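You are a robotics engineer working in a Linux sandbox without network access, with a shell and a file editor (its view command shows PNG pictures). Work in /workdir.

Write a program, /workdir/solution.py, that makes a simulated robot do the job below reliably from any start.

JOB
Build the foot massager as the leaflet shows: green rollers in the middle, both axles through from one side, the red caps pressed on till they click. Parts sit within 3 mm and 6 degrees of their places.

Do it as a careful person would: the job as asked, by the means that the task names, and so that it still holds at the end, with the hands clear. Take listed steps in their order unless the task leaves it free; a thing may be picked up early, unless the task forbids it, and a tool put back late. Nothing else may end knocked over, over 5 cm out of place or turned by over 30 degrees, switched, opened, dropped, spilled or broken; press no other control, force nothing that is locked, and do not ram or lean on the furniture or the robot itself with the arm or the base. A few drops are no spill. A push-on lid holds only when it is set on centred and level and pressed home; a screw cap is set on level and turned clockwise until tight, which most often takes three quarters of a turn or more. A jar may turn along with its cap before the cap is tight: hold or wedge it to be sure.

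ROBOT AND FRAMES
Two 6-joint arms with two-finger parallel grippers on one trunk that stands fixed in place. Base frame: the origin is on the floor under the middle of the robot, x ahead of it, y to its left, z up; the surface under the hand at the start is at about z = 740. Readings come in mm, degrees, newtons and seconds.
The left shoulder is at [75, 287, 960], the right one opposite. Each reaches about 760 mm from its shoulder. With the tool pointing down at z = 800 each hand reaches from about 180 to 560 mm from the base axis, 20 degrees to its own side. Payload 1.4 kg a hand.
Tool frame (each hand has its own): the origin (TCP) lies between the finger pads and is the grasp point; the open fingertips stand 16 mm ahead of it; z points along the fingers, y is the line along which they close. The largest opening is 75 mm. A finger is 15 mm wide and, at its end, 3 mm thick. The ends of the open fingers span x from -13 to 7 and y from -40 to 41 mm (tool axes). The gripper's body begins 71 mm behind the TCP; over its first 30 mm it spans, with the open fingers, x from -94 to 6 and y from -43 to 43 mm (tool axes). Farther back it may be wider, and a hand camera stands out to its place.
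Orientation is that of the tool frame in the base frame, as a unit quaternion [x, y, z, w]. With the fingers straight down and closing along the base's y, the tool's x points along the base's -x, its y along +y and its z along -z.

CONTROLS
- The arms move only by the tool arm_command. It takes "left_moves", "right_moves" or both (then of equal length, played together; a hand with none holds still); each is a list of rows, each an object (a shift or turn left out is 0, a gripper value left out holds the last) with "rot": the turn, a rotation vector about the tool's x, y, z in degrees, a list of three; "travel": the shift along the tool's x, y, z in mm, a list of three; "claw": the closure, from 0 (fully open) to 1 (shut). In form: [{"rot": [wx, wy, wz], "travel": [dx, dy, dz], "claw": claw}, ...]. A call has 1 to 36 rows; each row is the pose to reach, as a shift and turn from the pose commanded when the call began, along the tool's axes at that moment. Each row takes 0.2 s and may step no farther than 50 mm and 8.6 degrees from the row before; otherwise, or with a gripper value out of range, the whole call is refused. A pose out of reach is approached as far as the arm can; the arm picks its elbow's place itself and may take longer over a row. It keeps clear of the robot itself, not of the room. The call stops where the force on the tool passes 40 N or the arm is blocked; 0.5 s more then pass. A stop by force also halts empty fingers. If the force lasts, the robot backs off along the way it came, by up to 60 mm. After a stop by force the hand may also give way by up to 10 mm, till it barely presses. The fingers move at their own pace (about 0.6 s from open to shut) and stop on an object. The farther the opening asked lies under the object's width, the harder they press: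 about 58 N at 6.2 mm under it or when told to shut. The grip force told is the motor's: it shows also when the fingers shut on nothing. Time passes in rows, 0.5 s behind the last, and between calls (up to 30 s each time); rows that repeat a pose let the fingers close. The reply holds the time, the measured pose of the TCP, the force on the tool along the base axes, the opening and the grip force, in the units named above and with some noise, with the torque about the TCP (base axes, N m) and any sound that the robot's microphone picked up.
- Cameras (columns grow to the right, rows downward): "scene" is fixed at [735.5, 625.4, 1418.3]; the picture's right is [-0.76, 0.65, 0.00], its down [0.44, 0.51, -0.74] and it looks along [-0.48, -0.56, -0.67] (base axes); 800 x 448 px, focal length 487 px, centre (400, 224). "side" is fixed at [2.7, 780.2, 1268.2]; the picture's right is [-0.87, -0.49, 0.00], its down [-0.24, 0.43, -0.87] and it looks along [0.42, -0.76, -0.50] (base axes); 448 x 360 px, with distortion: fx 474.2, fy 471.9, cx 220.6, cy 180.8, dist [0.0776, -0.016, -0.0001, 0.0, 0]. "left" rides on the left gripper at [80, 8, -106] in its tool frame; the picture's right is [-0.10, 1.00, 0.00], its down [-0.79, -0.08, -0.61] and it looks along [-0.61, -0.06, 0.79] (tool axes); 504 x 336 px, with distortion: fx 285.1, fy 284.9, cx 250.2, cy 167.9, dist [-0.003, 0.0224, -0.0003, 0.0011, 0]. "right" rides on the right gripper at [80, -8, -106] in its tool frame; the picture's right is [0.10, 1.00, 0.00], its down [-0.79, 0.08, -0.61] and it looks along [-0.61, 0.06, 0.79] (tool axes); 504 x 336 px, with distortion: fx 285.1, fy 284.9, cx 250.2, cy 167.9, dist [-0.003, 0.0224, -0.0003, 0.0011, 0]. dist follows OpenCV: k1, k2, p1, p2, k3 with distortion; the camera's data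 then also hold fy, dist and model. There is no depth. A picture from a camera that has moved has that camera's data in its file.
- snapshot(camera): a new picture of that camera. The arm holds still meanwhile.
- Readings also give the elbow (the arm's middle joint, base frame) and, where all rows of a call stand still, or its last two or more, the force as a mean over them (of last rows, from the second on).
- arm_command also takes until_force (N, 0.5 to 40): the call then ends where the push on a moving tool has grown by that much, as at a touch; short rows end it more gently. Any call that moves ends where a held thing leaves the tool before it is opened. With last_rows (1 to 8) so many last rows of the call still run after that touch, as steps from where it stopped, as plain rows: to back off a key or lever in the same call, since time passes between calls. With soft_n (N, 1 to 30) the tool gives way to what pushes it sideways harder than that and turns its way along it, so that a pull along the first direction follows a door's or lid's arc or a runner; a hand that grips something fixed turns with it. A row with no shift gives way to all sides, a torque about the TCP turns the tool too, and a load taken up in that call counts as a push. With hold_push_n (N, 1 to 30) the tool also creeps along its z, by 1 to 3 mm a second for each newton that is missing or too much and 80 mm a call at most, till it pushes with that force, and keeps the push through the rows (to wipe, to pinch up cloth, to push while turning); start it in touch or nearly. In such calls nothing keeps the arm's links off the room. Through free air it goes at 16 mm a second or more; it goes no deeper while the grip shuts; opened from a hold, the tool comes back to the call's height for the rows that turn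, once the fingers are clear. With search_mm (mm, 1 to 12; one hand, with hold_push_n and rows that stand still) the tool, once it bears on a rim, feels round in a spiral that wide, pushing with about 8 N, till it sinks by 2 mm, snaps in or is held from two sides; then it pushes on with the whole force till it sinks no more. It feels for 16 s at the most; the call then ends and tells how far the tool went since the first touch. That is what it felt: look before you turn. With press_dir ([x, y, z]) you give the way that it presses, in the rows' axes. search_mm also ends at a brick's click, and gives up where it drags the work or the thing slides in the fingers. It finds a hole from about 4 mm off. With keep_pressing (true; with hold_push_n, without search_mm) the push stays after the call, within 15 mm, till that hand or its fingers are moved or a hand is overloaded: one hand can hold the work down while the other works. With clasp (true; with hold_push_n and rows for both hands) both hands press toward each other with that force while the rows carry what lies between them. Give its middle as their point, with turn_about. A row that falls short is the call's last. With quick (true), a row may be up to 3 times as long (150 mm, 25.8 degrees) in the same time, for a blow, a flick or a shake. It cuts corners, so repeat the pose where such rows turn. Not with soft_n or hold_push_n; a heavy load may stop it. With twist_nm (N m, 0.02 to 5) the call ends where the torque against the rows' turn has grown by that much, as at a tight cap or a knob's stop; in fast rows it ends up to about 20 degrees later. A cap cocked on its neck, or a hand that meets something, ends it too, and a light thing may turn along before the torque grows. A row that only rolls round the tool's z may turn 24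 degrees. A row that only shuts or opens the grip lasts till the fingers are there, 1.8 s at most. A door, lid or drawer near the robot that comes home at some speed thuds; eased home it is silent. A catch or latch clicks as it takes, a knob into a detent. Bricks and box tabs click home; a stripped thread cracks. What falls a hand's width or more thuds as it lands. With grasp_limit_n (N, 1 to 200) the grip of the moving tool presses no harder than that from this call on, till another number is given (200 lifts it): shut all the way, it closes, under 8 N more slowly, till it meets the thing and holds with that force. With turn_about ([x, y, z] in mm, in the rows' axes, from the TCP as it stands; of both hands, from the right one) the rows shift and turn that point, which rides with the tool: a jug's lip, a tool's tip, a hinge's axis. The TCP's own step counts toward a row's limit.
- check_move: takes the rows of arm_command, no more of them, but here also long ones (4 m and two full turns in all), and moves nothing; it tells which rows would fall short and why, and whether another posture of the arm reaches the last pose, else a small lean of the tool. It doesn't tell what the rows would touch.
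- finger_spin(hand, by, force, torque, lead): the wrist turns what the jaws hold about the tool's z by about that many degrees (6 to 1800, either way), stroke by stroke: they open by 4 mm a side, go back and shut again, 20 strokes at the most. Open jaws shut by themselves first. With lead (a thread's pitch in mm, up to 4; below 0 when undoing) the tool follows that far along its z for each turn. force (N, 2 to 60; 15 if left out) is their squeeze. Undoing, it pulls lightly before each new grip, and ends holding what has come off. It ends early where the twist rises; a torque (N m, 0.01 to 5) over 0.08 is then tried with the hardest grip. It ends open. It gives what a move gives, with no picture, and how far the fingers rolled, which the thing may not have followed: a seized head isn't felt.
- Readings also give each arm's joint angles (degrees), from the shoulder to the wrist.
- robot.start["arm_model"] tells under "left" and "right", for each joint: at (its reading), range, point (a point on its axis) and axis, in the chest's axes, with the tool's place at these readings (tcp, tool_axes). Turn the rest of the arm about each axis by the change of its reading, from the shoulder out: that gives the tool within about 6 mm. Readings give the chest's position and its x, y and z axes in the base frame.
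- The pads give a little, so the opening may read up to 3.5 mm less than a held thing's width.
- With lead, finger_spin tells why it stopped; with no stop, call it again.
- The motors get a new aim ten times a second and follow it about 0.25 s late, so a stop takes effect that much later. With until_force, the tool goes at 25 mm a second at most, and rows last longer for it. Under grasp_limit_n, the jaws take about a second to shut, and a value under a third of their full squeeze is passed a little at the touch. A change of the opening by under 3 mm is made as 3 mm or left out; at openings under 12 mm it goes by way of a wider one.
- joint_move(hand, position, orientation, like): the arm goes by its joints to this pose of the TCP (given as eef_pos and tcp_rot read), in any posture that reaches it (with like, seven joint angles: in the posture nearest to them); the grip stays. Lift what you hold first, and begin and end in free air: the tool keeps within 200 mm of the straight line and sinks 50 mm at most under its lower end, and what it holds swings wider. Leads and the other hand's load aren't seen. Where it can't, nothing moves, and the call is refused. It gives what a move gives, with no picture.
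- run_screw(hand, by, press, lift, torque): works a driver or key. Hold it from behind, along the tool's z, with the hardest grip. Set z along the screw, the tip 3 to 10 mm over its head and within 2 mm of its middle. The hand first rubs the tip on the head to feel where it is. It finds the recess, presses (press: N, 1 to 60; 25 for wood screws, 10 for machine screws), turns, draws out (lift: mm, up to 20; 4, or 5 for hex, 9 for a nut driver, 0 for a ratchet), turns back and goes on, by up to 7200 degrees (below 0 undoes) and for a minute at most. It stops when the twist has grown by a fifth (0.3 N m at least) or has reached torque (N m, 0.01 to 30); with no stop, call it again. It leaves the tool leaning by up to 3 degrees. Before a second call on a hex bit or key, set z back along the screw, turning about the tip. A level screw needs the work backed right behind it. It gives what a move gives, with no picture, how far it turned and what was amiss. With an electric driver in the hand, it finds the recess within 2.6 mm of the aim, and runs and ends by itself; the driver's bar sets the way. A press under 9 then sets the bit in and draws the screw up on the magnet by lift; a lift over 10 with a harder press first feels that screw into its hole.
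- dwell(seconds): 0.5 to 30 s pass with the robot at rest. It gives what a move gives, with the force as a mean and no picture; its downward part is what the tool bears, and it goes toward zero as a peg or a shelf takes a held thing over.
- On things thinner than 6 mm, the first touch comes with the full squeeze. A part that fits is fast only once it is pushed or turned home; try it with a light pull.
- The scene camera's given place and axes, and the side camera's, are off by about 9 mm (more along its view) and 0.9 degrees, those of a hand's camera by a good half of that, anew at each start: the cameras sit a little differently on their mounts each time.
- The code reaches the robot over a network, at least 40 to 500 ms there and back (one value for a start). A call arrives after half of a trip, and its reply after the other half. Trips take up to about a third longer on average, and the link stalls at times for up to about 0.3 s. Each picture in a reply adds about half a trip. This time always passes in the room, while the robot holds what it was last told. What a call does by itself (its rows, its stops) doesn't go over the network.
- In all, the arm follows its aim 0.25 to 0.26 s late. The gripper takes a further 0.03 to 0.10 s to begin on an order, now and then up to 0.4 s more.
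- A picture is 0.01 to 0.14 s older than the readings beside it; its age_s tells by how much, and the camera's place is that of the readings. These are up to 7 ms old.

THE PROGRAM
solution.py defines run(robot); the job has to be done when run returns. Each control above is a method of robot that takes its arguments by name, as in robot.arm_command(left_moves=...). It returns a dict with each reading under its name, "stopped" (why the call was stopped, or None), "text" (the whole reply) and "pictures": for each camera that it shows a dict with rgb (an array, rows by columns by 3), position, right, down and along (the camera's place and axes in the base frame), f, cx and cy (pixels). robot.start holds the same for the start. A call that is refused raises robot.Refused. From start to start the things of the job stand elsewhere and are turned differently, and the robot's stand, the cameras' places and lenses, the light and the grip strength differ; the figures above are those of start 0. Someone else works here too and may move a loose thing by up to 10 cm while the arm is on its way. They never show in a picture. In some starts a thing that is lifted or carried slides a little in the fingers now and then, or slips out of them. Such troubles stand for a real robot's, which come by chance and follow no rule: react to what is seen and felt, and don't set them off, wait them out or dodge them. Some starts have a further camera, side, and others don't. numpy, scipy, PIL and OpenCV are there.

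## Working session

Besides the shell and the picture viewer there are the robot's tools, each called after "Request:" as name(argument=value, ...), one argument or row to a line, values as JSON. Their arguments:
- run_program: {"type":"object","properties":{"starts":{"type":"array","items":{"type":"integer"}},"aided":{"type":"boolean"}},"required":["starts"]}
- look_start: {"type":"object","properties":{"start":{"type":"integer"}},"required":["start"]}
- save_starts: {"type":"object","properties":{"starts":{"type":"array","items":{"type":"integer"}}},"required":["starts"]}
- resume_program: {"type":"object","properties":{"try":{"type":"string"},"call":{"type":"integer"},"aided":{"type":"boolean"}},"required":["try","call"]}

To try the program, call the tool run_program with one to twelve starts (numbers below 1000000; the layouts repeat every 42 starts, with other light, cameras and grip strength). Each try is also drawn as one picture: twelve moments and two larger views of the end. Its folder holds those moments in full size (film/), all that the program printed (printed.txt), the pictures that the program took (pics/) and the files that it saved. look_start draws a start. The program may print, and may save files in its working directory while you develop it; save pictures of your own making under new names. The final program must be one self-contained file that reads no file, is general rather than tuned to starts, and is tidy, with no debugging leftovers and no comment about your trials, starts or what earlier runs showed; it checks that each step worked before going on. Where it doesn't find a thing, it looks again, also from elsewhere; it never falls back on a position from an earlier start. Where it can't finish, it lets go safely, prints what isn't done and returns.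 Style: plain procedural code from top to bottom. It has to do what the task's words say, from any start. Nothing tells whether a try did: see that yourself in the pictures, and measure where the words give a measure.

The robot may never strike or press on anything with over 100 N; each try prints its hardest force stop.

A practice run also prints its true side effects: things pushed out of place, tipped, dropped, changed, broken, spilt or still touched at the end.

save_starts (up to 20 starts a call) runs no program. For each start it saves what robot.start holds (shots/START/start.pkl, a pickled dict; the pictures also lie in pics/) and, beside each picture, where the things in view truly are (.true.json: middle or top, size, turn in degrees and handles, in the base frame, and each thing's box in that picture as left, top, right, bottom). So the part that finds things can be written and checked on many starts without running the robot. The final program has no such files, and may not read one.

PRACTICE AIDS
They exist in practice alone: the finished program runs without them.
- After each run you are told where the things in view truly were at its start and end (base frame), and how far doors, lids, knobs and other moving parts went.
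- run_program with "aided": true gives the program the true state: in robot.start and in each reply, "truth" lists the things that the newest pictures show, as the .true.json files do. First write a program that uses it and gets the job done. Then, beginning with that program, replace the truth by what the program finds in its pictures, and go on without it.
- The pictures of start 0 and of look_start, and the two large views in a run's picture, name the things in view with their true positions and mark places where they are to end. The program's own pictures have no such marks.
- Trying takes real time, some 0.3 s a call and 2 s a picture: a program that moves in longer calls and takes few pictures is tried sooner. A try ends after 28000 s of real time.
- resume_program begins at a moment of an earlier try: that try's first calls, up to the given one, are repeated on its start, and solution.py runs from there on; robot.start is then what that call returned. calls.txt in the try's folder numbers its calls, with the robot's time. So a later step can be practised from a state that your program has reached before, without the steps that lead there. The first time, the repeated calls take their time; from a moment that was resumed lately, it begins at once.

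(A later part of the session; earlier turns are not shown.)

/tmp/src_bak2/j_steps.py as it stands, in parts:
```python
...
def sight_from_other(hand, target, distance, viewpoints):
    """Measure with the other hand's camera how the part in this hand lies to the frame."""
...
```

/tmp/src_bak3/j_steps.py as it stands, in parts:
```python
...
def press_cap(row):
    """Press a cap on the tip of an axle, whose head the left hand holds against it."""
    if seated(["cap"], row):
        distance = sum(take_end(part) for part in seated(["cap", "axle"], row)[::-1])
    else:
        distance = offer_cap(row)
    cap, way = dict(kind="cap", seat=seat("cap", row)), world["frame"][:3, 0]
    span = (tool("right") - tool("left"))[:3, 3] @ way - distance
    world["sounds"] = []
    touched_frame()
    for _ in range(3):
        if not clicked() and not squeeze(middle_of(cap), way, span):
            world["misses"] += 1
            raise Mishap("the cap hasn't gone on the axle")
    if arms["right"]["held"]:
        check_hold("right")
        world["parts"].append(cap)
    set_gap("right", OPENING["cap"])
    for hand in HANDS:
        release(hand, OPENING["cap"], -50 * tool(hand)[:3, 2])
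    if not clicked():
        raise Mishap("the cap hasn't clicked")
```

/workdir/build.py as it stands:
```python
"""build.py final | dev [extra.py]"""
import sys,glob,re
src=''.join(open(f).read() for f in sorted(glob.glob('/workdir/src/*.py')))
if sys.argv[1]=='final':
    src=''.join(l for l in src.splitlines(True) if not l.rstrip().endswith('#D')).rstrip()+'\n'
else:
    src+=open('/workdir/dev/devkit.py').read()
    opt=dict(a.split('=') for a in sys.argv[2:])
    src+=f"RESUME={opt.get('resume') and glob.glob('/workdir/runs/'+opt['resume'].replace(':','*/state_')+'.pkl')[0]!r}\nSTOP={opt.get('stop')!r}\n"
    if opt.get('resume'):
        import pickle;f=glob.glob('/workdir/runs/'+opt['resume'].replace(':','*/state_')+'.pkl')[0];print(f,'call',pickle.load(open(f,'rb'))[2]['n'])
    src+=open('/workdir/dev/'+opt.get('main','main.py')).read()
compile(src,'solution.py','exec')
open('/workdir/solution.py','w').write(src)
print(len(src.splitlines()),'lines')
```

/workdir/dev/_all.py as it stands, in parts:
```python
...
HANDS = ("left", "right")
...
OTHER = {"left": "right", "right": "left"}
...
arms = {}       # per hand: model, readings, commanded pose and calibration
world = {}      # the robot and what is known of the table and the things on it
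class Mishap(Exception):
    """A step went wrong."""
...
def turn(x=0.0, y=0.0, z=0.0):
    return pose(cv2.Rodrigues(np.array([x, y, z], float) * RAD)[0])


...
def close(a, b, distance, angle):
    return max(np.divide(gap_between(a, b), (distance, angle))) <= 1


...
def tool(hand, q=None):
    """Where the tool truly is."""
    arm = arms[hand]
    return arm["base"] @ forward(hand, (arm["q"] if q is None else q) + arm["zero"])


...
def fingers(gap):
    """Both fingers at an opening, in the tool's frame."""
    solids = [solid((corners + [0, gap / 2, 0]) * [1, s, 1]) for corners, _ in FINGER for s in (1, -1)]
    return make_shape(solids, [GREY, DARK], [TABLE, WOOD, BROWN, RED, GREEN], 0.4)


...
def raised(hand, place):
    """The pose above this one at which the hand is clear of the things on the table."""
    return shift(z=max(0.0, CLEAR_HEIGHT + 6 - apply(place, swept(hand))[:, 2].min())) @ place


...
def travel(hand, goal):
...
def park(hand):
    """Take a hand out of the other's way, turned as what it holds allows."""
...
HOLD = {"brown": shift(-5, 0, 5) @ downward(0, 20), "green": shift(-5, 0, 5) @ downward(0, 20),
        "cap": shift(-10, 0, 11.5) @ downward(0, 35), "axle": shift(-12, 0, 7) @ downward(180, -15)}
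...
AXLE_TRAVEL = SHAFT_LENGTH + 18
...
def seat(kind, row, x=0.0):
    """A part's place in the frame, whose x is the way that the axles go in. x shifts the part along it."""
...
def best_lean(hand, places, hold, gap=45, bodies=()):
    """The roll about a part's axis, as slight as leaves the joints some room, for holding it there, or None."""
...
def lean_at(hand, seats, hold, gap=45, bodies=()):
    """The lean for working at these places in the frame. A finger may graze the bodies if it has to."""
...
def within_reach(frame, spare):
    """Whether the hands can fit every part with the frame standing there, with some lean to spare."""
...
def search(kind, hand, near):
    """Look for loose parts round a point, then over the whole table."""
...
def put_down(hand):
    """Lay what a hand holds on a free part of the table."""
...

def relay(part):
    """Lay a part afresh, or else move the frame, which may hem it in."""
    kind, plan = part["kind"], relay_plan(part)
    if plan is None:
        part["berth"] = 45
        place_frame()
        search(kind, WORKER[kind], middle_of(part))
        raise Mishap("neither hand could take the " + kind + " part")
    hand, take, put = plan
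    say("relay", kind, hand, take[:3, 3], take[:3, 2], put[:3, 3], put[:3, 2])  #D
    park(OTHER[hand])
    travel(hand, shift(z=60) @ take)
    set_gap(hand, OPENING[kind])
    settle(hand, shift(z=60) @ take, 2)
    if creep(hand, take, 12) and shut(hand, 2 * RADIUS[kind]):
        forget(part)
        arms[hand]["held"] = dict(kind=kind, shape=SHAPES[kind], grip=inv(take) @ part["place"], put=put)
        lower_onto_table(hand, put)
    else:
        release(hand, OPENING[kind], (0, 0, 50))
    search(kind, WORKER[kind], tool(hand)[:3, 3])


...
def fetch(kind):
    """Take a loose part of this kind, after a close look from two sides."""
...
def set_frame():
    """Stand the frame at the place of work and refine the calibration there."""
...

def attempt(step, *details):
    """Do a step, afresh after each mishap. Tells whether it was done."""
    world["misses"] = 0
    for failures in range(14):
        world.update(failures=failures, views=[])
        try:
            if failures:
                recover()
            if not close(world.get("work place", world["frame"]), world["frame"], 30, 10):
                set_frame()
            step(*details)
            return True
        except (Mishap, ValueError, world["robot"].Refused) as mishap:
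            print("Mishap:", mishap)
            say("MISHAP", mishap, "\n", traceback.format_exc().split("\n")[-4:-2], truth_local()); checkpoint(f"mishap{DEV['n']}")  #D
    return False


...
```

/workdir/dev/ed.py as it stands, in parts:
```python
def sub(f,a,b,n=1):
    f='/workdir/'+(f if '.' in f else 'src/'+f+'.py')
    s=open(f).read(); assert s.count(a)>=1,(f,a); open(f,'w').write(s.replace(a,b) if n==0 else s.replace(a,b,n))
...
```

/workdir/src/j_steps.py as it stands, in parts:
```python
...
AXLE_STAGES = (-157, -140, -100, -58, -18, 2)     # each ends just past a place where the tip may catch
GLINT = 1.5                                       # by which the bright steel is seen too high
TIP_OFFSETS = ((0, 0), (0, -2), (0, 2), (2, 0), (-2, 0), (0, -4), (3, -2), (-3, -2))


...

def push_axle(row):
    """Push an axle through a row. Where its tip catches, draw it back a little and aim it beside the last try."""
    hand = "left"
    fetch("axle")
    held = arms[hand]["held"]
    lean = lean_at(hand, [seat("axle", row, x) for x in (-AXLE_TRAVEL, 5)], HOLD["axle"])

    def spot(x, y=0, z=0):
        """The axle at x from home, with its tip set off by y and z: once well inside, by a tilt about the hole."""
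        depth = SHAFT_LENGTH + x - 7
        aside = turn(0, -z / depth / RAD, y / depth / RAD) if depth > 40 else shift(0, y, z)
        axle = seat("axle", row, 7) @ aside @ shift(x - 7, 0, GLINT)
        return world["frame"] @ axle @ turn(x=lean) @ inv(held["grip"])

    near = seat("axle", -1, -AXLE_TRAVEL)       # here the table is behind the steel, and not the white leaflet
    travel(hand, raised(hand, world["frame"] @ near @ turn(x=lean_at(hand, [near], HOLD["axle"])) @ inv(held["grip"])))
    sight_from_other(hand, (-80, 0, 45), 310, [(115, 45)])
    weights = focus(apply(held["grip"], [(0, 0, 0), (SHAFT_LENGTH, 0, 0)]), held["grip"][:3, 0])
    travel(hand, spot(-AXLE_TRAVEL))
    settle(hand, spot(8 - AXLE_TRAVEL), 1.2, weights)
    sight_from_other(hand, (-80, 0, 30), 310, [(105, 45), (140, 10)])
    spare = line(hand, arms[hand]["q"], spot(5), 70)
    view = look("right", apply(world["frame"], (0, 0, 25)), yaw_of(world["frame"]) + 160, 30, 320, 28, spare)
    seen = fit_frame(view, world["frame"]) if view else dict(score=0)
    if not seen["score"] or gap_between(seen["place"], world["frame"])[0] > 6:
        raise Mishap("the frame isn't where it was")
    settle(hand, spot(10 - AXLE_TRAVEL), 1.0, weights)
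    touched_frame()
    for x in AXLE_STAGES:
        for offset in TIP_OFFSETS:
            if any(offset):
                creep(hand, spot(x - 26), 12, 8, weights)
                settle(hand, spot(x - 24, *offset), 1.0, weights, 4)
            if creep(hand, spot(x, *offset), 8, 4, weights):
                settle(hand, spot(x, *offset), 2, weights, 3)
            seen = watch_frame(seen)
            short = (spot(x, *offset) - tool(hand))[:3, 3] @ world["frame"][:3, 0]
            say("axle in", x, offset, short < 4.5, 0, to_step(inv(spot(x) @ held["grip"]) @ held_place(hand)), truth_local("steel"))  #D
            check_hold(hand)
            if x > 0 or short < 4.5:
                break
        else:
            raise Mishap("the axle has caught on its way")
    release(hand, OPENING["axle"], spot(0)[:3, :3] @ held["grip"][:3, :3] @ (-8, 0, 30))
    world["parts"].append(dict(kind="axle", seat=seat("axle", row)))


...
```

```bash
cd /workdir && for f in runs/04[0-4]*/log.txt; do awk -v f=$f '/close look axle/{a=1} a&&/held seen/{print f, $0} /axle in -157/{a=0}' $f; done | cut -c1-150 | head -120
```

```text
runs/040_start10/log.txt [208 378s] held seen 0 1 55 0.81 1 [ 2.   1.6  3.  -0.  -0.4  0.3]
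runs/040_start10/log.txt [217 392s] held seen 0 2 116 0.91 2 [ 1.6  0.6 -1.7 -0.  -0.5 -0.4]
runs/040_start10/log.txt [673 1049s] held seen 0 1 81 0.89 1 [ 2.8  1.5  2.8 -0.   0.2  0.1]
runs/040_start10/log.txt [685 1066s] held seen 0 2 199 0.93 2 [ 0.8  1.2 -1.7  0.  -0.2  0.1]
runs/040_start12/log.txt [257 415s] held seen 0 1 38 1.00 1 [ 0.6  0.3 -0.9 -0.  -0.5  0.2]
runs/040_start12/log.txt [267 428s] held seen 0 2 122 0.97 2 [ 1.6 -0.6 -1.2 -0.  -0.2 -0.3]
runs/040_start12/log.txt [447 673s] held seen 0 1 39 1.00 1 [ 0.8  0.4 -1.7  0.  -1.1 -0. ]
runs/040_start12/log.txt [455 684s] held seen 0 2 126 0.96 2 [ 1.2 -0.2 -0.7 -0.  -0.6 -0.3]
runs/040_start13/log.txt [252 417s] held seen 0 1 31 1.00 1 [ 0.9  0.3 -0.4 -0.   0.4  0.7]
runs/040_start13/log.txt [265 433s] held seen 0 2 114 0.99 2 [ 1.2 -0.5 -2.7  0.   0.3  0. ]
runs/040_start13/log.txt [444 673s] held seen 0 1 28 0.82 1 [-0.  -0.  -0.6 -0.  -0.7  0.3]
runs/040_start13/log.txt [451 683s] held seen 0 2 127 0.97 2 [ 2.6  0.5 -1.3 -0.   0.  -0.2]
runs/040_start17/log.txt [337 550s] held seen 0 1 90 0.94 1 [ 1.5  1.7  0.3  0.  -0.9 -0.4]
runs/040_start17/log.txt [350 568s] held seen 0 2 126 0.96 2 [-0.3 -0.3  1.1 -0.  -0.1 -0.4]
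runs/040_start17/log.txt [882 1260s] held seen 0 1 65 0.94 1 [ 1.1  1.6  0.9  0.  -0.3 -0.3]
runs/040_start17/log.txt [890 1270s] held seen 0 2 156 0.96 2 [ 1.   0.6 -0.9 -0.   0.   0.1]
runs/040_start19/log.txt [207 346s] held seen 0 1 44 0.90 1 [ 1.   0.6  0.6 -0.  -0.7  0.3]
runs/040_start19/log.txt [218 360s] held seen 0 2 128 0.96 2 [ 0.3  0.4 -2.1  0.  -0.5  0.1]
runs/040_start19/log.txt [433 646s] held seen 0 1 43 0.84 1 [ 1.9  1.2  0.7  0.  -0.2  0.1]
runs/040_start19/log.txt [442 658s] held seen 0 2 145 0.91 2 [ 0.2  0.8 -0.1 -0.   0.4  0.2]
runs/040_start24/log.txt [239 415s] held seen 0 1 35 1.00 1 [ 0.7 -0.  -1.7 -0.  -0.5  0.3]
runs/040_start24/log.txt [246 427s] held seen 0 2 90 0.87 2 [ 1.7  0.9 -0.9  0.  -0.1 -0.3]
runs/040_start24/log.txt [419 689s] held seen 0 1 38 1.00 1 [ 1.6 -0.3 -2.   0.   5.8 -0.4]
runs/040_start24/log.txt [427 703s] held seen 0 2 127 0.95 2 [ 1.5  1.2 -1.1 -0.   1.3  1.1]
runs/040_start37/log.txt [283 475s] held seen 0 1 64 0.91 1 [ 1.5  1.6  0.8  0.  -0.9  0. ]
runs/040_start37/log.txt [294 488s] held seen 0 2 116 0.94 2 [ 0.4  0.2 -1.  -0.  -0.  -0.1]
runs/040_start37/log.txt [509 767s] held seen 0 1 69 0.95 1 [ 2.1  2.1  1.4  0.  -0.4 -0. ]
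runs/040_start37/log.txt [516 776s] held seen 0 2 162 0.95 2 [-0.2  0.9 -1.2  0.  -0.  -0. ]
runs/041_start16/log.txt [233 392s] held seen 0 1 55 0.93 1 [ 1.8  0.4 -0.9 -0.   0.1 -0.1]
runs/041_start16/log.txt [241 404s] held seen 0 2 118 0.90 2 [ 0.1  0.7  0.5  0.  -0.7 -0.2]
runs/041_start16/log.txt [418 656s] held seen 0 1 35 0.85 1 [ 1.3  0.2 -1.4  0.  -0.4 -0. ]
runs/041_start16/log.txt [424 666s] held seen 0 2 138 0.95 2 [ 1.6  0.3  1.7  0.   0.1 -0.4]
runs/041_start17/log.txt [250 454s] held seen 0 1 66 0.97 1 [ 1.1  1.6  0.6  0.  -0.7 -0.5]
runs/041_start17/log.txt [258 466s] held seen 0 2 112 0.95 2 [ 0.1 -0.8 -1.3 -0.  -0.4 -0.1]
runs/041_start17/log.txt [436 734s] held seen 0 1 63 0.91 1 [ 1.   1.5  0.8  0.  -0.3 -0.3]
runs/041_start17/log.txt [443 744s] held seen 0 2 124 0.97 2 [-0.2  0.1 -1.6 -0.   0.2  0.3]
runs/041_start19/log.txt [212 356s] held seen 0 1 45 0.90 1 [ 0.7  0.5  0.5 -0.  -0.1  0.1]
runs/041_start19/log.txt [225 374s] held seen 0 2 127 0.96 2 [ 1.3  0.3 -3.3 -0.  -1.2 -0.4]
runs/041_start19/log.txt [420 652s] held seen 0 1 41 0.84 1 [ 1.3  0.7 -0.6  0.  -0.6  0. ]
runs/041_start19/log.txt [427 662s] held seen 0 2 143 0.92 2 [-0.   0.7  0.2 -0.   0.2  0. ]
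runs/041_start22/log.txt [295 486s] held seen 0 1 36 1.00 1 [ 1.   0.  -0.8  0.   1.2  0.2]
runs/041_start22/log.txt [302 497s] held seen 0 2 128 0.95 2 [ 2.5  0.1 -0.9  0.  -1.4 -0.5]
runs/041_start22/log.txt [532 821s] held seen 0 1 45 1.00 1 [ 3.   0.4 -1.6  0.  -0.4  0.1]
runs/041_start22/log.txt [541 834s] held seen 0 2 165 0.90 2 [ 1.1  0.5  0.2  0.  -0.2 -0.2]
runs/041_start29/log.txt [227 455s] held seen 0 1 50 0.82 1 [ 1.4  0.8 -0.2  0.  -0.8 -0.2]
runs/041_start29/log.txt [234 467s] held seen 0 2 134 0.91 2 [ 1.8  0.9  0.  -0.   0.4 -0.2]
runs/041_start29/log.txt [412 772s] held seen 0 1 53 0.85 1 [ 1.7  0.9 -0.8  0.  -1.  -0.2]
runs/041_start29/log.txt [419 783s] held seen 0 2 96 0.98 2 [-0.9  0.2  0.6 -0.   0.1 -0.3]
runs/041_start31/log.txt [327 548s] held seen 0 1 29 1.00 1 [ 0.7  0.1 -0.8 -0.   0.5  0.7]
runs/041_start31/log.txt [340 564s] held seen 0 2 107 0.99 2 [ 1.   0.4 -1.6  0.  -0.2 -0.1]
runs/041_start31/log.txt [530 814s] held seen 0 1 74 0.91 1 [ 1.6  0.9 -1.8  0.  -0.9  0.3]
runs/041_start31/log.txt [537 823s] held seen 0 2 159 0.94 2 [ 0.2  0.5 -1.5  0.  -0.7 -0.3]
runs/041_start32/log.txt [224 462s] held seen 0 1 51 1.00 1 [ 1.8  0.1 -2.5 -0.  -1.4  0.8]
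runs/041_start32/log.txt [231 477s] held seen 0 2 115 0.87 2 [ 2.7  0.4  1.  -0.  -0.3 -0.7]
runs/041_start32/log.txt [408 788s] held seen 0 1 45 1.00 1 [ 1.   0.4 -0.1 -0.   0.1  0.6]
runs/041_start32/log.txt [415 801s] held seen 0 2 144 0.92 2 [ 2.   0.5 -0.2  0.  -0.6 -0.5]
runs/041_start34/log.txt [211 406s] held seen 0 1 48 0.87 1 [ 2.1  1.2 -0.   0.  -1.1  0.2]
runs/041_start34/log.txt [218 417s] held seen 0 2 124 0.93 2 [ 1.2  0.8 -0.9 -0.  -0.5 -0.6]
runs/041_start34/log.txt [428 769s] held seen 0 1 39 1.00 1 [ 0.8  0.6  0.1 -0.  -0.   0.9]
runs/041_start34/log.txt [435 782s] held seen 0 2 127 0.95 2 [ 2.5  1.3 -0.2 -0.   0.2  0.1]
runs/041_start35/log.txt [215 402s] held seen 0 1 43 0.84 1 [ 0.9  0.8  0.2 -0.  -0.3  0.2]
runs/041_start35/log.txt [226 418s] held seen 0 2 131 0.96 2 [ 2.2 -0.4 -2.3 -0.  -0.3 -0.2]
runs/041_start35/log.txt [404 695s] held seen 0 1 52 0.90 1 [ 1.6  0.9 -1.7  0.  -0.9 -0.1]
runs/041_start35/log.txt [417 713s] held seen 0 2 144 0.97 2 [ 0.4  0.4 -1.1  0.  -0.6 -0.1]
runs/041_start36/log.txt [234 388s] held seen 0 1 63 0.91 1 [ 2.2  1.  -1.4  0.  -1.1  0. ]
runs/041_start36/log.txt [241 398s] held seen 0 2 131 0.94 2 [-0.4  0.6 -0.4  0.  -0.2 -0.1]
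runs/041_start36/log.txt [424 648s] held seen 0 1 70 0.91 1 [ 1.4  0.9 -1.5  0.  -0.6 -0.3]
runs/041_start36/log.txt [431 658s] held seen 0 2 138 0.95 2 [-0.3  0.5  0.1  0.  -0.4 -0. ]
runs/041_start5/log.txt [356 701s] held seen 0 1 60 0.91 1 [ 1.1  1.  -1.4  0.  -0.9 -0.5]
runs/041_start5/log.txt [365 716s] held seen 0 2 101 0.96 2 [ 0.4 -0.4 -2.4  0.   0.2  0.1]
runs/041_start5/log.txt [567 1042s] held seen 0 1 56 0.93 1 [ 1.6  0.9 -1.6  0.  -0.6 -0.1]
runs/041_start5/log.txt [574 1055s] held seen 0 2 142 0.97 2 [ 0.2  0.1 -2.5 -0.   0.1  0.1]
runs/042_start26/log.txt [229 402s] held seen 0 1 41 1.00 1 [ 0.2  0.2 -0.5 -0.  -0.   0.5]
runs/042_start26/log.txt [238 416s] held seen 0 2 114 0.97 2 [ 1.1  0.9 -1.6  0.  -0.6 -0.3]
runs/042_start26/log.txt [408 668s] held seen 0 1 39 1.00 1 [ 0.6  0.2 -0.6  0.   0.8  0.5]
runs/042_start26/log.txt [416 680s] held seen 0 2 130 0.95 2 [ 1.2  0.7 -0.8  0.  -0.9 -0.3]
runs/042_start38/log.txt [234 481s] held seen 0 1 54 0.78 1 [ 1.3  0.8  0.6  0.  -0.1  0. ]
runs/042_start38/log.txt [245 499s] held seen 0 2 135 0.94 2 [ 2.3  0.9 -1.   0.   2.7 -0.3]
runs/042_start38/log.txt [426 817s] held seen 0 1 59 0.84 1 [ 1.1  0.7 -0.1  0.  -0.4 -0. ]
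runs/042_start38/log.txt [436 834s] held seen 0 2 86 0.94 2 [ 0.2  0.6 -0.1  0.  -0.3  0. ]
runs/042_start39/log.txt [250 426s] held seen 0 1 40 0.91 1 [ 1.2  0.7  0.8 -0.  -0.4  0.6]
runs/042_start39/log.txt [258 437s] held seen 0 2 127 0.96 2 [ 2.9  0.6 -1.8 -0.  -0.4 -0.5]
runs/042_start39/log.txt [437 693s] held seen 0 1 41 0.89 1 [ 1.9  0.9  0.5 -0.  -0.5  0.6]
runs/042_start39/log.txt [444 702s] held seen 0 2 145 0.95 2 [ 2.4  1.6  0.7  0.   0.2 -0.2]
runs/042_start40/log.txt [229 448s] held seen 0 1 38 0.90 1 [ 0.6  0.4 -1.   0.  -0.6  0.1]
runs/042_start40/log.txt [242 469s] held seen 0 2 113 0.98 2 [-0.1 -0.5 -0.7 -0.  -0.2 -0.2]
runs/042_start40/log.txt [420 762s] held seen 0 1 41 1.00 1 [ 0.1  0.2  0.2 -0.  -0.4  0.3]
runs/042_start40/log.txt [427 774s] held seen 0 2 133 0.89 2 [ 2.1  0.8 -0.4  0.  -0.2 -0.3]
runs/042_start41/log.txt [222 397s] held seen 0 1 46 0.94 1 [ 0.9  1.1  0.6  0.  -0.2 -0.1]
runs/042_start41/log.txt [233 412s] held seen 0 2 110 0.98 2 [ 0.8 -1.8 -1.6 -0.  -1.4 -0.6]
runs/042_start41/log.txt [435 702s] held seen 0 1 44 0.92 1 [ 1.1  0.9  0.1  0.  -0.9  0.2]
runs/042_start41/log.txt [443 713s] held seen 0 2 151 0.94 2 [ 0.1  0.2 -0.6  0.  -0.3 -0. ]
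runs/042_start42/log.txt [209 452s] held seen 0 1 38 0.97 1 [ 0.2  0.6  0.6 -0.  -0.3  0.5]
runs/042_start42/log.txt [216 464s] held seen 0 2 130 0.94 2 [ 0.2  1.  -0.3  0.   1.   0. ]
runs/042_start42/log.txt [403 791s] held seen 0 1 42 1.00 1 [ 0.9  1.1  1.6 -0.  -0.3  0.8]
runs/042_start42/log.txt [410 803s] held seen 0 2 140 0.94 2 [ 1.1  2.5  1.1  0.   2.1 -0.3]
runs/042_start43/log.txt [216 387s] held seen 0 1 58 0.89 1 [ 0.6  1.5  1.2  0.  -0.2 -0.4]
runs/042_start43/log.txt [225 400s] held seen 0 2 129 0.97 2 [-0.9 -0.2 -0.8  0.  -0.5 -0.1]
runs/042_start43/log.txt [399 655s] held seen 0 1 59 0.89 1 [ 1.   1.3  1.4 -0.   0.3  0. ]
runs/042_start43/log.txt [410 669s] held seen 0 2 144 0.95 2 [-0.1  0.3 -0.3  0.  -0.3 -0. ]
runs/042_start44/log.txt [222 419s] held seen 0 1 37 0.93 1 [ 1.   0.8  1.9 -0.   0.2  0.4]
runs/042_start44/log.txt [235 438s] held seen 0 2 117 0.93 2 [ 0.2  0.2 -1.4  0.  -0.6 -0.1]
runs/042_start44/log.txt [408 716s] held seen 0 1 38 0.86 1 [ 1.1  1.1  2.9 -0.   1.   0.3]
runs/042_start44/log.txt [421 735s] held seen 0 2 136 0.93 2 [ 1.8  0.2 -1.5  0.  -0.6 -0. ]
runs/042_start45/log.txt [222 440s] held seen 0 1 23 0.96 1 [-0.6 -0.   0.3  0.  -0.1  0. ]
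runs/042_start45/log.txt [229 452s] held seen 0 2 116 0.98 2 [ 1.4 -0.3 -2.5 -0.  -0.7 -0.3]
runs/042_start49/log.txt [235 417s] held seen 0 1 42 1.00 1 [ 0.4  0.2 -0.2 -0.  -0.7  0.4]
runs/042_start49/log.txt [248 435s] held seen 0 2 125 0.98 2 [ 1.4 -0.  -1.2 -0.  -0.5 -0.8]
runs/042_start49/log.txt [437 713s] held seen 0 1 42 1.00 1 [ 0.9  0.4  0.7 -0.  -0.1  0.5]
runs/042_start49/log.txt [446 725s] held seen 0 2 137 0.90 2 [ 1.8  0.5 -0.1  0.   0.2 -0.1]
runs/042_start56/log.txt [255 458s] held seen 0 1 49 0.91 1 [ 2.4  1.  -1.9  0.  -1.5  0.2]
runs/042_start56/log.txt [265 473s] held seen 0 2 131 0.97 2 [ 0.9  0.2 -1.  -0.  -1.  -0.5]
runs/042_start56/log.txt [462 765s] held seen 0 1 56 0.97 1 [ 3.3  1.5 -1.2  0.   1.2 -0.1]
runs/042_start56/log.txt [473 780s] held seen 0 2 143 0.97 2 [ 0.5  0.3 -1.   0.  -0.2  0. ]
runs/042_start60/log.txt [216 371s] held seen 0 1 41 0.98 1 [ 0.3  0.3  1.  -0.   0.   0.6]
runs/042_start60/log.txt [226 384s] held seen 0 2 131 0.96 2 [ 1.7 -0.1 -1.8 -0.  -0.5 -0.7]
runs/042_start60/log.txt [394 627s] held seen 0 1 41 0.98 1 [ 0.4  0.6  1.2 -0.  -0.1  0.5]
runs/042_start60/log.txt [402 638s] held seen 0 2 150 0.92 2 [ 2.3  0.6 -0.2 -0.   0.3 -0.1]
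runs/044_start136/log.txt [261 467s] held seen 0 1 32 0.94 1 [ 0.8  0.1 -0.8 -0.  -0.3  0.5]
runs/044_start136/log.txt [269 480s] held seen 0 2 128 0.98 2 [ 2.7 -0.5 -1.9 -0.  -0.2 -0.5]
```

```bash
cd /workdir && cp -r src /tmp/src_bak6 && python3 - <<'E'
import sys;sys.path.insert(0,'dev')
from ed import *
print(open('dev/ed.py').read())
E
```

```text
def sub(f,a,b,n=1):
    f='/workdir/'+(f if '.' in f else 'src/'+f+'.py')
    s=open(f).read(); assert s.count(a)>=1,(f,a); open(f,'w').write(s.replace(a,b) if n==0 else s.replace(a,b,n))
def redef(f,name,new):
    """replace a top-level def"""
    import re
    f='/workdir/'+(f if '.' in f else 'src/'+f+'.py');s=open(f).read();a=s.index('def '+name+'(')
    m=re.search(r'\n\n\n(?=\S)',s[a:]);b=a+m.start() if m else len(s.rstrip())
    open(f,'w').write(s[:a]+new.strip('\n')+s[b:] if new.strip() else s[:a]+s[b+3:])
```

```bash
cd /workdir && python3 - <<'E'
import sys;sys.path.insert(0,'dev')
from ed import *
sub('j_steps','''TIP_OFFSETS = ((0, 0), (0, -2), (0, 2), (2, 0), (-2, 0), (0, -4), (3, -2), (-3, -2))
''','''ENTRY_OFFSETS = ((0, 0), (0, 2), (0, -2), (2, 1), (-2, 1), (0, 4), (0, -4), (3, -2), (-3, -2))
TIP_OFFSETS = ((0, 0), (0, -2), (0, 2), (2, 0), (-2, 0), (0, -4), (3, -2), (-3, -2))
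''')
sub('j_steps','''def push_axle(row):
    """Push an axle through a row. Where its tip catches, draw it back a little and aim it beside the last try."""
    hand = "left"
    fetch("axle")
    held = arms[hand]["held"]
    lean = lean_at(hand, [seat("axle", row, x) for x in (-AXLE_TRAVEL, 5)], HOLD["axle"])
''','''def bring_axle(row):
    """Bring an axle to the frame and see how it hangs in the fingers. Gives the lean for pushing it into a row."""
    hand = "left"
    fetch("axle")
    held = arms[hand]["held"]
    near = seat("axle", -1, -AXLE_TRAVEL)       # here the table is behind the steel, and not the white leaflet
    lean = lean_at(hand, [near], inv(held["grip"]))
    travel(hand, raised(hand, world["frame"] @ near @ turn(x=lean) @ inv(held["grip"])))
    sight_from_other(hand, (-80, 0, 45), 310, [(115, 45)])
    places = [world["frame"] @ seat("axle", row, x) for x in (-AXLE_TRAVEL, 5)]
    if best_lean(hand, places, inv(held["grip"])) is None and best_lean(hand, places, HOLD["axle"]) is not None:
        lay_aside(hand)
        raise Mishap("the axle has swivelled too far in the fingers")
    return lean_at(hand, [inv(world["frame"]) @ place for place in places], inv(held["grip"]))


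def push_axle(row):
    """Push an axle through a row. Where its tip catches, draw it back a little and aim it beside the last try.

    An axle that butts against the first cheek soon swivels in the fingers, and is then sighted anew.
    """
    hand, lean = "left", bring_axle(row)
    held = arms[hand]["held"]
''')
sub('j_steps','''    near = seat("axle", -1, -AXLE_TRAVEL)       # here the table is behind the steel, and not the white leaflet
    travel(hand, raised(hand, world["frame"] @ near @ turn(x=lean_at(hand, [near], HOLD["axle"])) @ inv(held["grip"])))
    sight_from_other(hand, (-80, 0, 45), 310, [(115, 45)])
    weights =''','''    weights =''')
sub('j_steps','''        for offset in TIP_OFFSETS:
''','''        for offset in TIP_OFFSETS if x > AXLE_STAGES[0] else ENTRY_OFFSETS[:3 + 2 * world["misses"]]:
''')
sub('j_steps','''        else:
            raise Mishap("the axle has caught on its way")''','''        else:
            world["misses"] += 1
            raise Mishap("the axle has caught on its way")''')
sub('i_handling','''def relay(part):''','''def lay_aside(hand):
    """Put down what a hand holds and see where it has come to lie, so that it can be taken afresh."""
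    kind = arms[hand]["held"]["kind"]
    park(OTHER[hand])
    put_down(hand)
    search(kind, hand, tool(hand)[:3, 3])


def relay(part):''')
sub('k_main','''def attempt(step, *details):''','''def tidy_up():
    """Lay down a part that has been held through several mishaps, and set the frame again if it is displaced."""
    for hand in HANDS:
        held = arms[hand]["held"]
        if held:
            held["mishaps"] = held.get("mishaps", 0) + 1
            if held["mishaps"] % 4 == 0:
                lay_aside(hand)
    if "work place" in world and (not close(world["work place"], world["frame"], 30, 10)
                                  or world["failures"] % 3 == 2 and not within_reach(world["frame"], 0)):
        set_frame()


def attempt(step, *details):''')
sub('k_main','''            if not close(world.get("work place", world["frame"]), world["frame"], 30, 10):
                set_frame()
''','''            tidy_up()
''')
E
python3 build.py dev && sed -n '/^def bring_axle/,/^# ------/p' src/j_steps.py
```

```text
2392 lines
def bring_axle(row):
    """Bring an axle to the frame and see how it hangs in the fingers. Gives the lean for pushing it into a row."""
    hand = "left"
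    fetch("axle")
    held = arms[hand]["held"]
    near = seat("axle", -1, -AXLE_TRAVEL)       # here the table is behind the steel, and not the white leaflet
    lean = lean_at(hand, [near], inv(held["grip"]))
    travel(hand, raised(hand, world["frame"] @ near @ turn(x=lean) @ inv(held["grip"])))
    sight_from_other(hand, (-80, 0, 45), 310, [(115, 45)])
    places = [world["frame"] @ seat("axle", row, x) for x in (-AXLE_TRAVEL, 5)]
    if best_lean(hand, places, inv(held["grip"])) is None and best_lean(hand, places, HOLD["axle"]) is not None:
        lay_aside(hand)
        raise Mishap("the axle has swivelled too far in the fingers")
    return lean_at(hand, [inv(world["frame"]) @ place for place in places], inv(held["grip"]))


def push_axle(row):
    """Push an axle through a row. Where its tip catches, draw it back a little and aim it beside the last try.

    An axle that butts against the first cheek soon swivels in the fingers, and is then sighted anew.
    """
    hand, lean = "left", bring_axle(row)
    held = arms[hand]["held"]

    def spot(x, y=0, z=0):
        """The axle at x from home, with its tip set off by y and z: once well inside, by a tilt about the hole."""
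        depth = SHAFT_LENGTH + x - 7
        aside = turn(0, -z / depth / RAD, y / depth / RAD) if depth > 40 else shift(0, y, z)
        axle = seat("axle", row, 7) @ aside @ shift(x - 7, 0, GLINT)
        return world["frame"] @ axle @ turn(x=lean) @ inv(held["grip"])

    weights = focus(apply(held["grip"], [(0, 0, 0), (SHAFT_LENGTH, 0, 0)]), held["grip"][:3, 0])
    travel(hand, spot(-AXLE_TRAVEL))
    settle(hand, spot(8 - AXLE_TRAVEL), 1.2, weights)
    sight_from_other(hand, (-80, 0, 30), 310, [(105, 45), (140, 10)])
    spare = line(hand, arms[hand]["q"], spot(5), 70)
    view = look("right", apply(world["frame"], (0, 0, 25)), yaw_of(world["frame"]) + 160, 30, 320, 28, spare)
    seen = fit_frame(view, world["frame"]) if view else dict(score=0)
    if not seen["score"] or gap_between(seen["place"], world["frame"])[0] > 6:
        raise Mishap("the frame isn't where it was")
    settle(hand, spot(10 - AXLE_TRAVEL), 1.0, weights)
    touched_frame()
    for x in AXLE_STAGES:
        for offset in TIP_OFFSETS if x > AXLE_STAGES[0] else ENTRY_OFFSETS[:3 + 2 * world["misses"]]:
            if any(offset):
                creep(hand, spot(x - 26), 12, 8, weights)
                settle(hand, spot(x - 24, *offset), 1.0, weights, 4)
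            if creep(hand, spot(x, *offset), 8, 4, weights):
                settle(hand, spot(x, *offset), 2, weights, 3)
            seen = watch_frame(seen)
            short = (spot(x, *offset) - tool(hand))[:3, 3] @ world["frame"][:3, 0]
            say("axle in", x, offset, short < 4.5, 0, to_step(inv(spot(x) @ held["grip"]) @ held_place(hand)), truth_local("steel"))  #D
            check_hold(hand)
            if x > 0 or short < 4.5:
                break
        else:
            world["misses"] += 1
            raise Mishap("the axle has caught on its way")
    release(hand, OPENING["axle"], spot(0)[:3, :3] @ held["grip"][:3, :3] @ (-8, 0, 30))
    world["parts"].append(dict(kind="axle", seat=seat("axle", row)))


# ---------------------------------------------------------------- the caps
```

```bash
cd /workdir && cat dev/main.py > dev/main_aside.py && cat >> dev/main_aside.py <<'E'
_done=set()
_bring=bring_axle
def bring_axle(row):
    lean=_bring(row)
    if ("axle",row) not in _done:
        _done.add(("axle",row)); lay_aside("left"); raise Mishap("TEST axle")
    return lean
_sight=sight_held
def sight_held(hand,views):
    r=_sight(hand,views);held=arms[hand]["held"]
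    if held["kind"] in ("green","cap") and held["kind"] not in _done:
        _done.add(held["kind"]);held["mishaps"]=3;raise Mishap("TEST "+held["kind"])
    return r
E
python3 build.py dev main=main_aside.py
```

```text
2405 lines
```

Request:
run_program(
  starts=[94,10,5,17,23,35],
  aided=true,
)

```text
start 94: the program ran to its end; ended at 1490 s after 959 calls; force stops 0; side effects: none; picture: runs/047_start94/film.png
truly, at the start (base frame, mm): massager frame middle [487.0, -1.0, 767.0], turned -104.0 degrees; ribbed roller middle [576.0, -220.0, 772.0], turned 65.0 degrees; studded roller middle [576.0, -360.0, 772.0], turned -96.0 degrees; ribbed roller middle [501.0, -290.0, 772.0], turned -145.0 degrees; ribbed roller middle [501.0, -360.0, 772.0], turned -158.0 degrees; studded roller middle [501.0, -220.0, 772.0], turned -12.0 degrees; ribbed roller middle [576.0, -290.0, 772.0], turned -96.0 degrees; steel axle middle [404.0, 221.0, 760.0], turned 0.0 degrees; steel axle middle [458.0, 221.0, 760.0], turned 0.0 degrees; axle cap middle [441.0, -261.0, 761.0], turned 90.0 degrees; axle cap middle [441.0, -321.0, 761.0], turned 90.0 degrees
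truly, at the end (base frame, mm): massager frame middle [390.0, -53.0, 767.0], turned -89.0 degrees; ribbed roller middle [422.0, -12.0, 774.0], turned 1.0 degrees; studded roller middle [423.0, -52.0, 774.0], turned -179.0 degrees; ribbed roller middle [423.0, -95.0, 774.0], turned 1.0 degrees; ribbed roller middle [357.0, -95.0, 774.0], turned -179.0 degrees; studded roller middle [357.0, -52.0, 774.0], turned 1.0 degrees; ribbed roller middle [356.0, -13.0, 774.0], turned -179.0 degrees; steel axle middle [357.0, -50.0, 775.0], turned 1.0 degrees; steel axle middle [423.0, -49.0, 775.0], turned 1.0 degrees; axle cap middle [424.0, -139.0, 775.0], turned -179.0 degrees; axle cap middle [358.0, -140.0, 775.0], turned 1.0 degrees
Mishap: the green part has slipped out
Mishap: TEST green
Mishap: the green part lies otherwise than it seemed
Mishap: TEST axle
Mishap: the green part had to be laid afresh
Mishap: TEST axle
Mishap: TEST cap
BUILT

start 10: the program ran to its end; ended at 1147 s after 628 calls; force stops 0; side effects: none; picture: runs/047_start10/film.png
truly, at the start (base frame, mm): massager frame middle [487.0, -1.0, 767.0], turned -104.0 degrees; ribbed roller middle [576.0, -220.0, 772.0], turned 65.0 degrees; studded roller middle [576.0, -360.0, 772.0], turned -96.0 degrees; ribbed roller middle [501.0, -290.0, 772.0], turned -145.0 degrees; ribbed roller middle [501.0, -360.0, 772.0], turned -158.0 degrees; studded roller middle [501.0, -220.0, 772.0], turned -12.0 degrees; ribbed roller middle [576.0, -290.0, 772.0], turned -96.0 degrees; steel axle middle [404.0, 221.0, 760.0], turned 0.0 degrees; steel axle middle [458.0, 221.0, 760.0], turned 0.0 degrees; axle cap middle [441.0, -261.0, 761.0], turned 90.0 degrees; axle cap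 middle [441.0, -321.0, 761.0], turned 90.0 degrees
truly, at the end (base frame, mm): massager frame middle [448.0, -59.0, 767.0], turned -114.0 degrees; ribbed roller middle [493.0, -40.0, 774.0], turned -24.0 degrees; studded roller middle [417.0, -47.0, 774.0], turned 156.0 degrees; ribbed roller middle [461.0, -112.0, 774.0], turned -24.0 degrees; ribbed roller middle [401.0, -84.0, 773.0], turned 156.0 degrees; studded roller middle [477.0, -76.0, 774.0], turned -24.0 degrees; ribbed roller middle [435.0, -8.0, 774.0], turned 156.0 degrees; steel axle middle [560.0, 188.0, 748.0], turned 10.0 degrees; steel axle middle [481.0, -67.0, 775.0], turned -24.0 degrees; axle cap middle [441.0, -261.0, 761.0], turned 90.0 degrees; axle cap middle [441.0, -321.0, 761.0], turned 90.0 degrees
Mishap: TEST green
Mishap: TEST axle
Mishap: TEST axle
Mishap: the axle part isn't where it was
Mishap: the axle part isn't where it was
Mishap: there is no free way for the left hand
Mishap: there is no free way for the left hand
Mishap: there is no free way for the left hand
Mishap: there is no free way for the left hand
Mishap: there is no free way for the left hand
Mishap: there is no free way for the left hand
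Mishap: there is no free way for the left hand
Mishap: there is no free way for the left hand
Mishap: there is no free way for the left hand
Mishap: there is no free way for the left hand
Mishap: there is no free way for the left hand
NOT DONE row-1

start 5: the program ran to its end; ended at 1524 s after 842 calls; force stops 0; side effects: none; picture: runs/047_start5/film.png
truly, at the start (base frame, mm): massager frame middle [421.0, 209.0, 767.0], turned -85.0 degrees; ribbed roller middle [476.0, -20.0, 772.0], turned 65.0 degrees; studded roller middle [476.0, -160.0, 772.0], turned -96.0 degrees; ribbed roller middle [401.0, -90.0, 772.0], turned -145.0 degrees; ribbed roller middle [401.0, -160.0, 772.0], turned -158.0 degrees; studded roller middle [401.0, -20.0, 772.0], turned -12.0 degrees; ribbed roller middle [476.0, -90.0, 772.0], turned -96.0 degrees; steel axle middle [304.0, 421.0, 760.0], turned 0.0 degrees; steel axle middle [358.0, 421.0, 760.0], turned 0.0 degrees; axle cap middle [341.0, -61.0, 761.0], turned 90.0 degrees; axle cap middle [341.0, -121.0, 761.0], turned 90.0 degrees; leaflet middle [668.0, 219.0, 873.0], turned -96.0 degrees
truly, at the end (base frame, mm): massager frame middle [356.0, 129.0, 767.0], turned -111.0 degrees; ribbed roller middle [402.0, 156.0, 774.0], turned -21.0 degrees; studded roller middle [325.0, 140.0, 774.0], turned -21.0 degrees; ribbed roller middle [372.0, 78.0, 774.0], turned -21.0 degrees; ribbed roller middle [311.0, 102.0, 774.0], turned -21.0 degrees; studded roller middle [387.0, 117.0, 774.0], turned 159.0 degrees; ribbed roller middle [339.0, 178.0, 774.0], turned -21.0 degrees; steel axle middle [326.0, 143.0, 775.0], turned -21.0 degrees; steel axle middle [388.0, 120.0, 775.0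], turned -21.0 degrees; axle cap middle [357.0, 36.0, 775.0], turned 159.0 degrees; axle cap middle [295.0, 60.0, 775.0], turned 159.0 degrees; leaflet middle [668.0, 219.0, 873.0], turned -96.0 degrees
Mishap: TEST green
Mishap: TEST axle
Mishap: TEST axle
Mishap: TEST cap
BUILT

start 17: the program ran to its end; ended at 1401 s after 821 calls; force stops 0; side effects: none; picture: runs/047_start17/film.png
truly, at the start (base frame, mm): massager frame middle [483.0, 278.0, 767.0], turned -22.0 degrees; ribbed roller middle [476.0, -20.0, 772.0], turned 65.0 degrees; studded roller middle [476.0, -160.0, 772.0], turned -96.0 degrees; ribbed roller middle [401.0, -90.0, 772.0], turned -145.0 degrees; ribbed roller middle [401.0, -160.0, 772.0], turned -158.0 degrees; studded roller middle [401.0, -20.0, 772.0], turned -12.0 degrees; ribbed roller middle [476.0, -90.0, 772.0], turned -96.0 degrees; steel axle middle [304.0, 421.0, 760.0], turned 0.0 degrees; steel axle middle [358.0, 421.0, 760.0], turned 0.0 degrees; axle cap middle [341.0, -61.0, 761.0], turned 90.0 degrees; axle cap middle [341.0, -121.0, 761.0], turned 90.0 degrees; leaflet middle [760.0, 180.0, 873.0], turned -82.0 degrees
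truly, at the end (base frame, mm): massager frame middle [351.0, 123.0, 767.0], turned -111.0 degrees; ribbed roller middle [396.0, 148.0, 774.0], turned -21.0 degrees; studded roller middle [320.0, 135.0, 774.0], turned -21.0 degrees; ribbed roller middle [367.0, 72.0, 774.0], turned 159.0 degrees; ribbed roller middle [305.0, 95.0, 774.0], turned -21.0 degrees; studded roller middle [381.0, 110.0, 774.0], turned 159.0 degrees; ribbed roller middle [334.0, 171.0, 774.0], turned -21.0 degrees; steel axle middle [321.0, 137.0, 775.0], turned -21.0 degrees; steel axle middle [383.0, 113.0, 775.0], turned -21.0 degrees; axle cap middle [350.0, 30.0, 775.0], turned -21.0 degrees; axle cap middle [289.0, 54.0, 775.0], turned 158.0 degrees
Mishap: TEST green
Mishap: TEST axle
Mishap: TEST axle
Mishap: TEST cap
BUILT

start 23: the program ran to its end; ended at 1280 s after 838 calls; force stops 0; side effects: none; picture: runs/047_start23/film.png
truly, at the start (base frame, mm): massager frame middle [528.0, -15.0, 767.0], turned 88.0 degrees; ribbed roller middle [576.0, -170.0, 772.0], turned 65.0 degrees; studded roller middle [576.0, -310.0, 772.0], turned -96.0 degrees; ribbed roller middle [501.0, -240.0, 772.0], turned -145.0 degrees; ribbed roller middle [501.0, -310.0, 772.0], turned -158.0 degrees; studded roller middle [501.0, -170.0, 772.0], turned -12.0 degrees; ribbed roller middle [576.0, -240.0, 772.0], turned -96.0 degrees; steel axle middle [404.0, 271.0, 760.0], turned 0.0 degrees; steel axle middle [458.0, 271.0, 760.0], turned 0.0 degrees; axle cap middle [441.0, -211.0, 761.0], turned 90.0 degrees; axle cap middle [441.0, -271.0, 761.0], turned 90.0 degrees
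truly, at the end (base frame, mm): massager frame middle [396.0, -2.0, 767.0], turned 91.0 degrees; ribbed roller middle [428.0, 40.0, 774.0], turned -179.0 degrees; studded roller middle [363.0, -3.0, 774.0], turned -179.0 degrees; ribbed roller middle [429.0, -44.0, 774.0], turned -179.0 degrees; ribbed roller middle [363.0, -45.0, 774.0], turned 1.0 degrees; studded roller middle [429.0, -1.0, 774.0], turned -179.0 degrees; ribbed roller middle [362.0, 37.0, 774.0], turned -179.0 degrees; steel axle middle [363.0, 0.0, 775.0], turned 1.0 degrees; steel axle middle [429.0, 1.0, 775.0], turned 1.0 degrees; axle cap middle [430.0, -88.0, 775.0], turned 1.0 degrees; axle cap middle [364.0, -89.0, 775.0], turned 1.0 degrees
Mishap: TEST green
Mishap: TEST axle
Mishap: TEST axle
Mishap: TEST cap
BUILT

start 35: the program ran to its end; ended at 1695 s after 944 calls; force stops 0; side effects: none; picture: runs/047_start35/film.png
truly, at the start (base frame, mm): massager frame middle [507.0, 43.0, 767.0], turned -140.0 degrees; ribbed roller middle [576.0, -170.0, 772.0], turned 65.0 degrees; studded roller middle [576.0, -310.0, 772.0], turned -96.0 degrees; ribbed roller middle [501.0, -240.0, 772.0], turned -145.0 degrees; ribbed roller middle [501.0, -310.0, 772.0], turned -158.0 degrees; studded roller middle [501.0, -170.0, 772.0], turned -12.0 degrees; ribbed roller middle [576.0, -240.0, 772.0], turned -96.0 degrees; steel axle middle [404.0, 271.0, 760.0], turned 0.0 degrees; steel axle middle [458.0, 271.0, 760.0], turned 0.0 degrees; axle cap middle [441.0, -211.0, 761.0], turned 90.0 degrees; axle cap middle [441.0, -271.0, 761.0], turned 90.0 degrees
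truly, at the end (base frame, mm): massager frame middle [421.0, -16.0, 767.0], turned -92.0 degrees; ribbed roller middle [456.0, 25.0, 774.0], turned -2.0 degrees; studded roller middle [388.0, -16.0, 774.0], turned 178.0 degrees; ribbed roller middle [453.0, -60.0, 774.0], turned -2.0 degrees; ribbed roller middle [387.0, -57.0, 774.0], turned 178.0 degrees; studded roller middle [454.0, -18.0, 774.0], turned -2.0 degrees; ribbed roller middle [390.0, 26.0, 774.0], turned 178.0 degrees; steel axle middle [454.0, -14.0, 775.0], turned -2.0 degrees; steel axle middle [388.0, -13.0, 775.0], turned -2.0 degrees; axle cap middle [451.0, -104.0, 775.0], turned -2.0 degrees; axle cap middle [385.0, -102.0, 775.0], turned 178.0 degrees
Mishap: TEST green
Mishap: TEST axle
Mishap: TEST axle
Mishap: the axle part had to be laid afresh
Mishap: TEST cap
BUILT
```

```bash
cd /workdir && ./lg 047_start10 | awk -F'[[ ]' '$2>=500' | grep -v -e 'frame seen' -e '   look' -e '   seated' | cut -c1-330 | head -70; grep -A1 MISHAP runs/047_start10/log.txt | tail -4 | cut -c1-600; ls runs/047_start10 | grep -e '^o5[4-9]' -e state
```

```text
[507 896s] MISHAP TEST axle 
[520 926s] close look axle 64 0.38 0 [16.9 26.3 -0.4  0.  -0.   0. ]
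[526 937s] MISHAP the axle part isn't where it was 
[539 967s] close look axle 74 0.40 0 [ 13.  -29.5  -0.9  -0.   -0.    0. ]
[546 987s] MISHAP the axle part isn't where it was 
[554 1003s] relay axle left [559.1 270.8 757.1] [-0. -0. -1.] [380.   96.  760.6] [-0. -0. -1.]
[554 1003s] MISHAP there is no free way for the left hand 
[561 1019s] relay axle left [559.1 270.8 757.1] [-0. -0. -1.] [380.   96.  760.6] [-0. -0. -1.]
[561 1019s] MISHAP there is no free way for the left hand 
[568 1033s] relay axle left [559.1 270.8 757.1] [-0. -0. -1.] [380.   96.  760.6] [-0. -0. -1.]
[568 1033s] MISHAP there is no free way for the left hand 
[575 1046s] relay axle left [559.1 270.8 757.1] [-0. -0. -1.] [380.   96.  760.6] [-0. -0. -1.]
[575 1046s] MISHAP there is no free way for the left hand 
[582 1060s] relay axle left [559.1 270.8 757.1] [-0. -0. -1.] [380.   96.  760.6] [-0. -0. -1.]
[582 1060s] MISHAP there is no free way for the left hand 
[589 1072s] relay axle left [559.1 270.8 757.1] [-0. -0. -1.] [380.   96.  760.6] [-0. -0. -1.]
[589 1072s] MISHAP there is no free way for the left hand 
[596 1088s] relay axle left [559.1 270.8 757.1] [-0. -0. -1.] [380.   96.  760.6] [-0. -0. -1.]
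[596 1088s] MISHAP there is no free way for the left hand 
[603 1102s] relay axle left [559.1 270.8 757.1] [-0. -0. -1.] [380.   96.  760.6] [-0. -0. -1.]
[603 1102s] MISHAP there is no free way for the left hand 
[610 1114s] relay axle left [559.1 270.8 757.1] [-0. -0. -1.] [380.   96.  760.6] [-0. -0. -1.]
[610 1114s] MISHAP there is no free way for the left hand 
[617 1129s] relay axle left [559.1 270.8 757.1] [-0. -0. -1.] [380.   96.  760.6] [-0. -0. -1.]
[617 1129s] MISHAP there is no free way for the left hand 
[624 1142s] relay axle left [559.1 270.8 757.1] [-0. -0. -1.] [380.   96.  760.6] [-0. -0. -1.]
[624 1142s] MISHAP there is no free way for the left hand 
[624 1142s] NOT DONE row-1
[628 1147s] real 1072.47
 ['  File "solution.py", line 837, in travel', '    raise Mishap("there is no free way for the " + hand + " hand")'] frame [448.0, -59.0, 767.0] -114.0 ribb[-35.7  33.4  34. ] stud[  1.6 -33.2  34. ] ribb[43.1 33.4 34. ] ribb[ 42.  -32.8  33. ] stud[ 3.7 33.4 34. ] ribb[-41.3 -32.6  34. ] stee[-6.1 33.4 35. ]
--
[624 1142s] MISHAP there is no free way for the left hand 
 ['  File "solution.py", line 837, in travel', '    raise Mishap("there is no free way for the " + hand + " hand")'] frame [448.0, -59.0, 767.0] -114.0 ribb[-35.7  33.4  34. ] stud[  1.6 -33.2  34. ] ribb[43.1 33.4 34. ] ribb[ 42.  -32.8  33. ] stud[ 3.7 33.4 34. ] ribb[-41.3 -32.6  34. ] stee[-6.1 33.4 35. ]
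o553_seated-1.jpg
o553_seated1.jpg
o560_seated-1.jpg
o560_seated1.jpg
o567_seated-1.jpg
o567_seated1.jpg
o574_seated-1.jpg
o574_seated1.jpg
o581_seated-1.jpg
o581_seated1.jpg
o588_seated-1.jpg
o588_seated1.jpg
o595_seated-1.jpg
o595_seated1.jpg
state_mishap178.pkl
state_mishap281.pkl
state_mishap507.pkl
state_mishap526.pkl
state_mishap546.pkl
state_mishap554.pkl
state_mishap561.pkl
state_mishap568.pkl
state_mishap575.pkl
state_mishap582.pkl
state_mishap589.pkl
state_mishap596.pkl
state_mishap603.pkl
state_mishap610.pkl
state_mishap617.pkl
state_mishap624.pkl
state_placed.pkl
state_row1.pkl
state_studied.pkl
```

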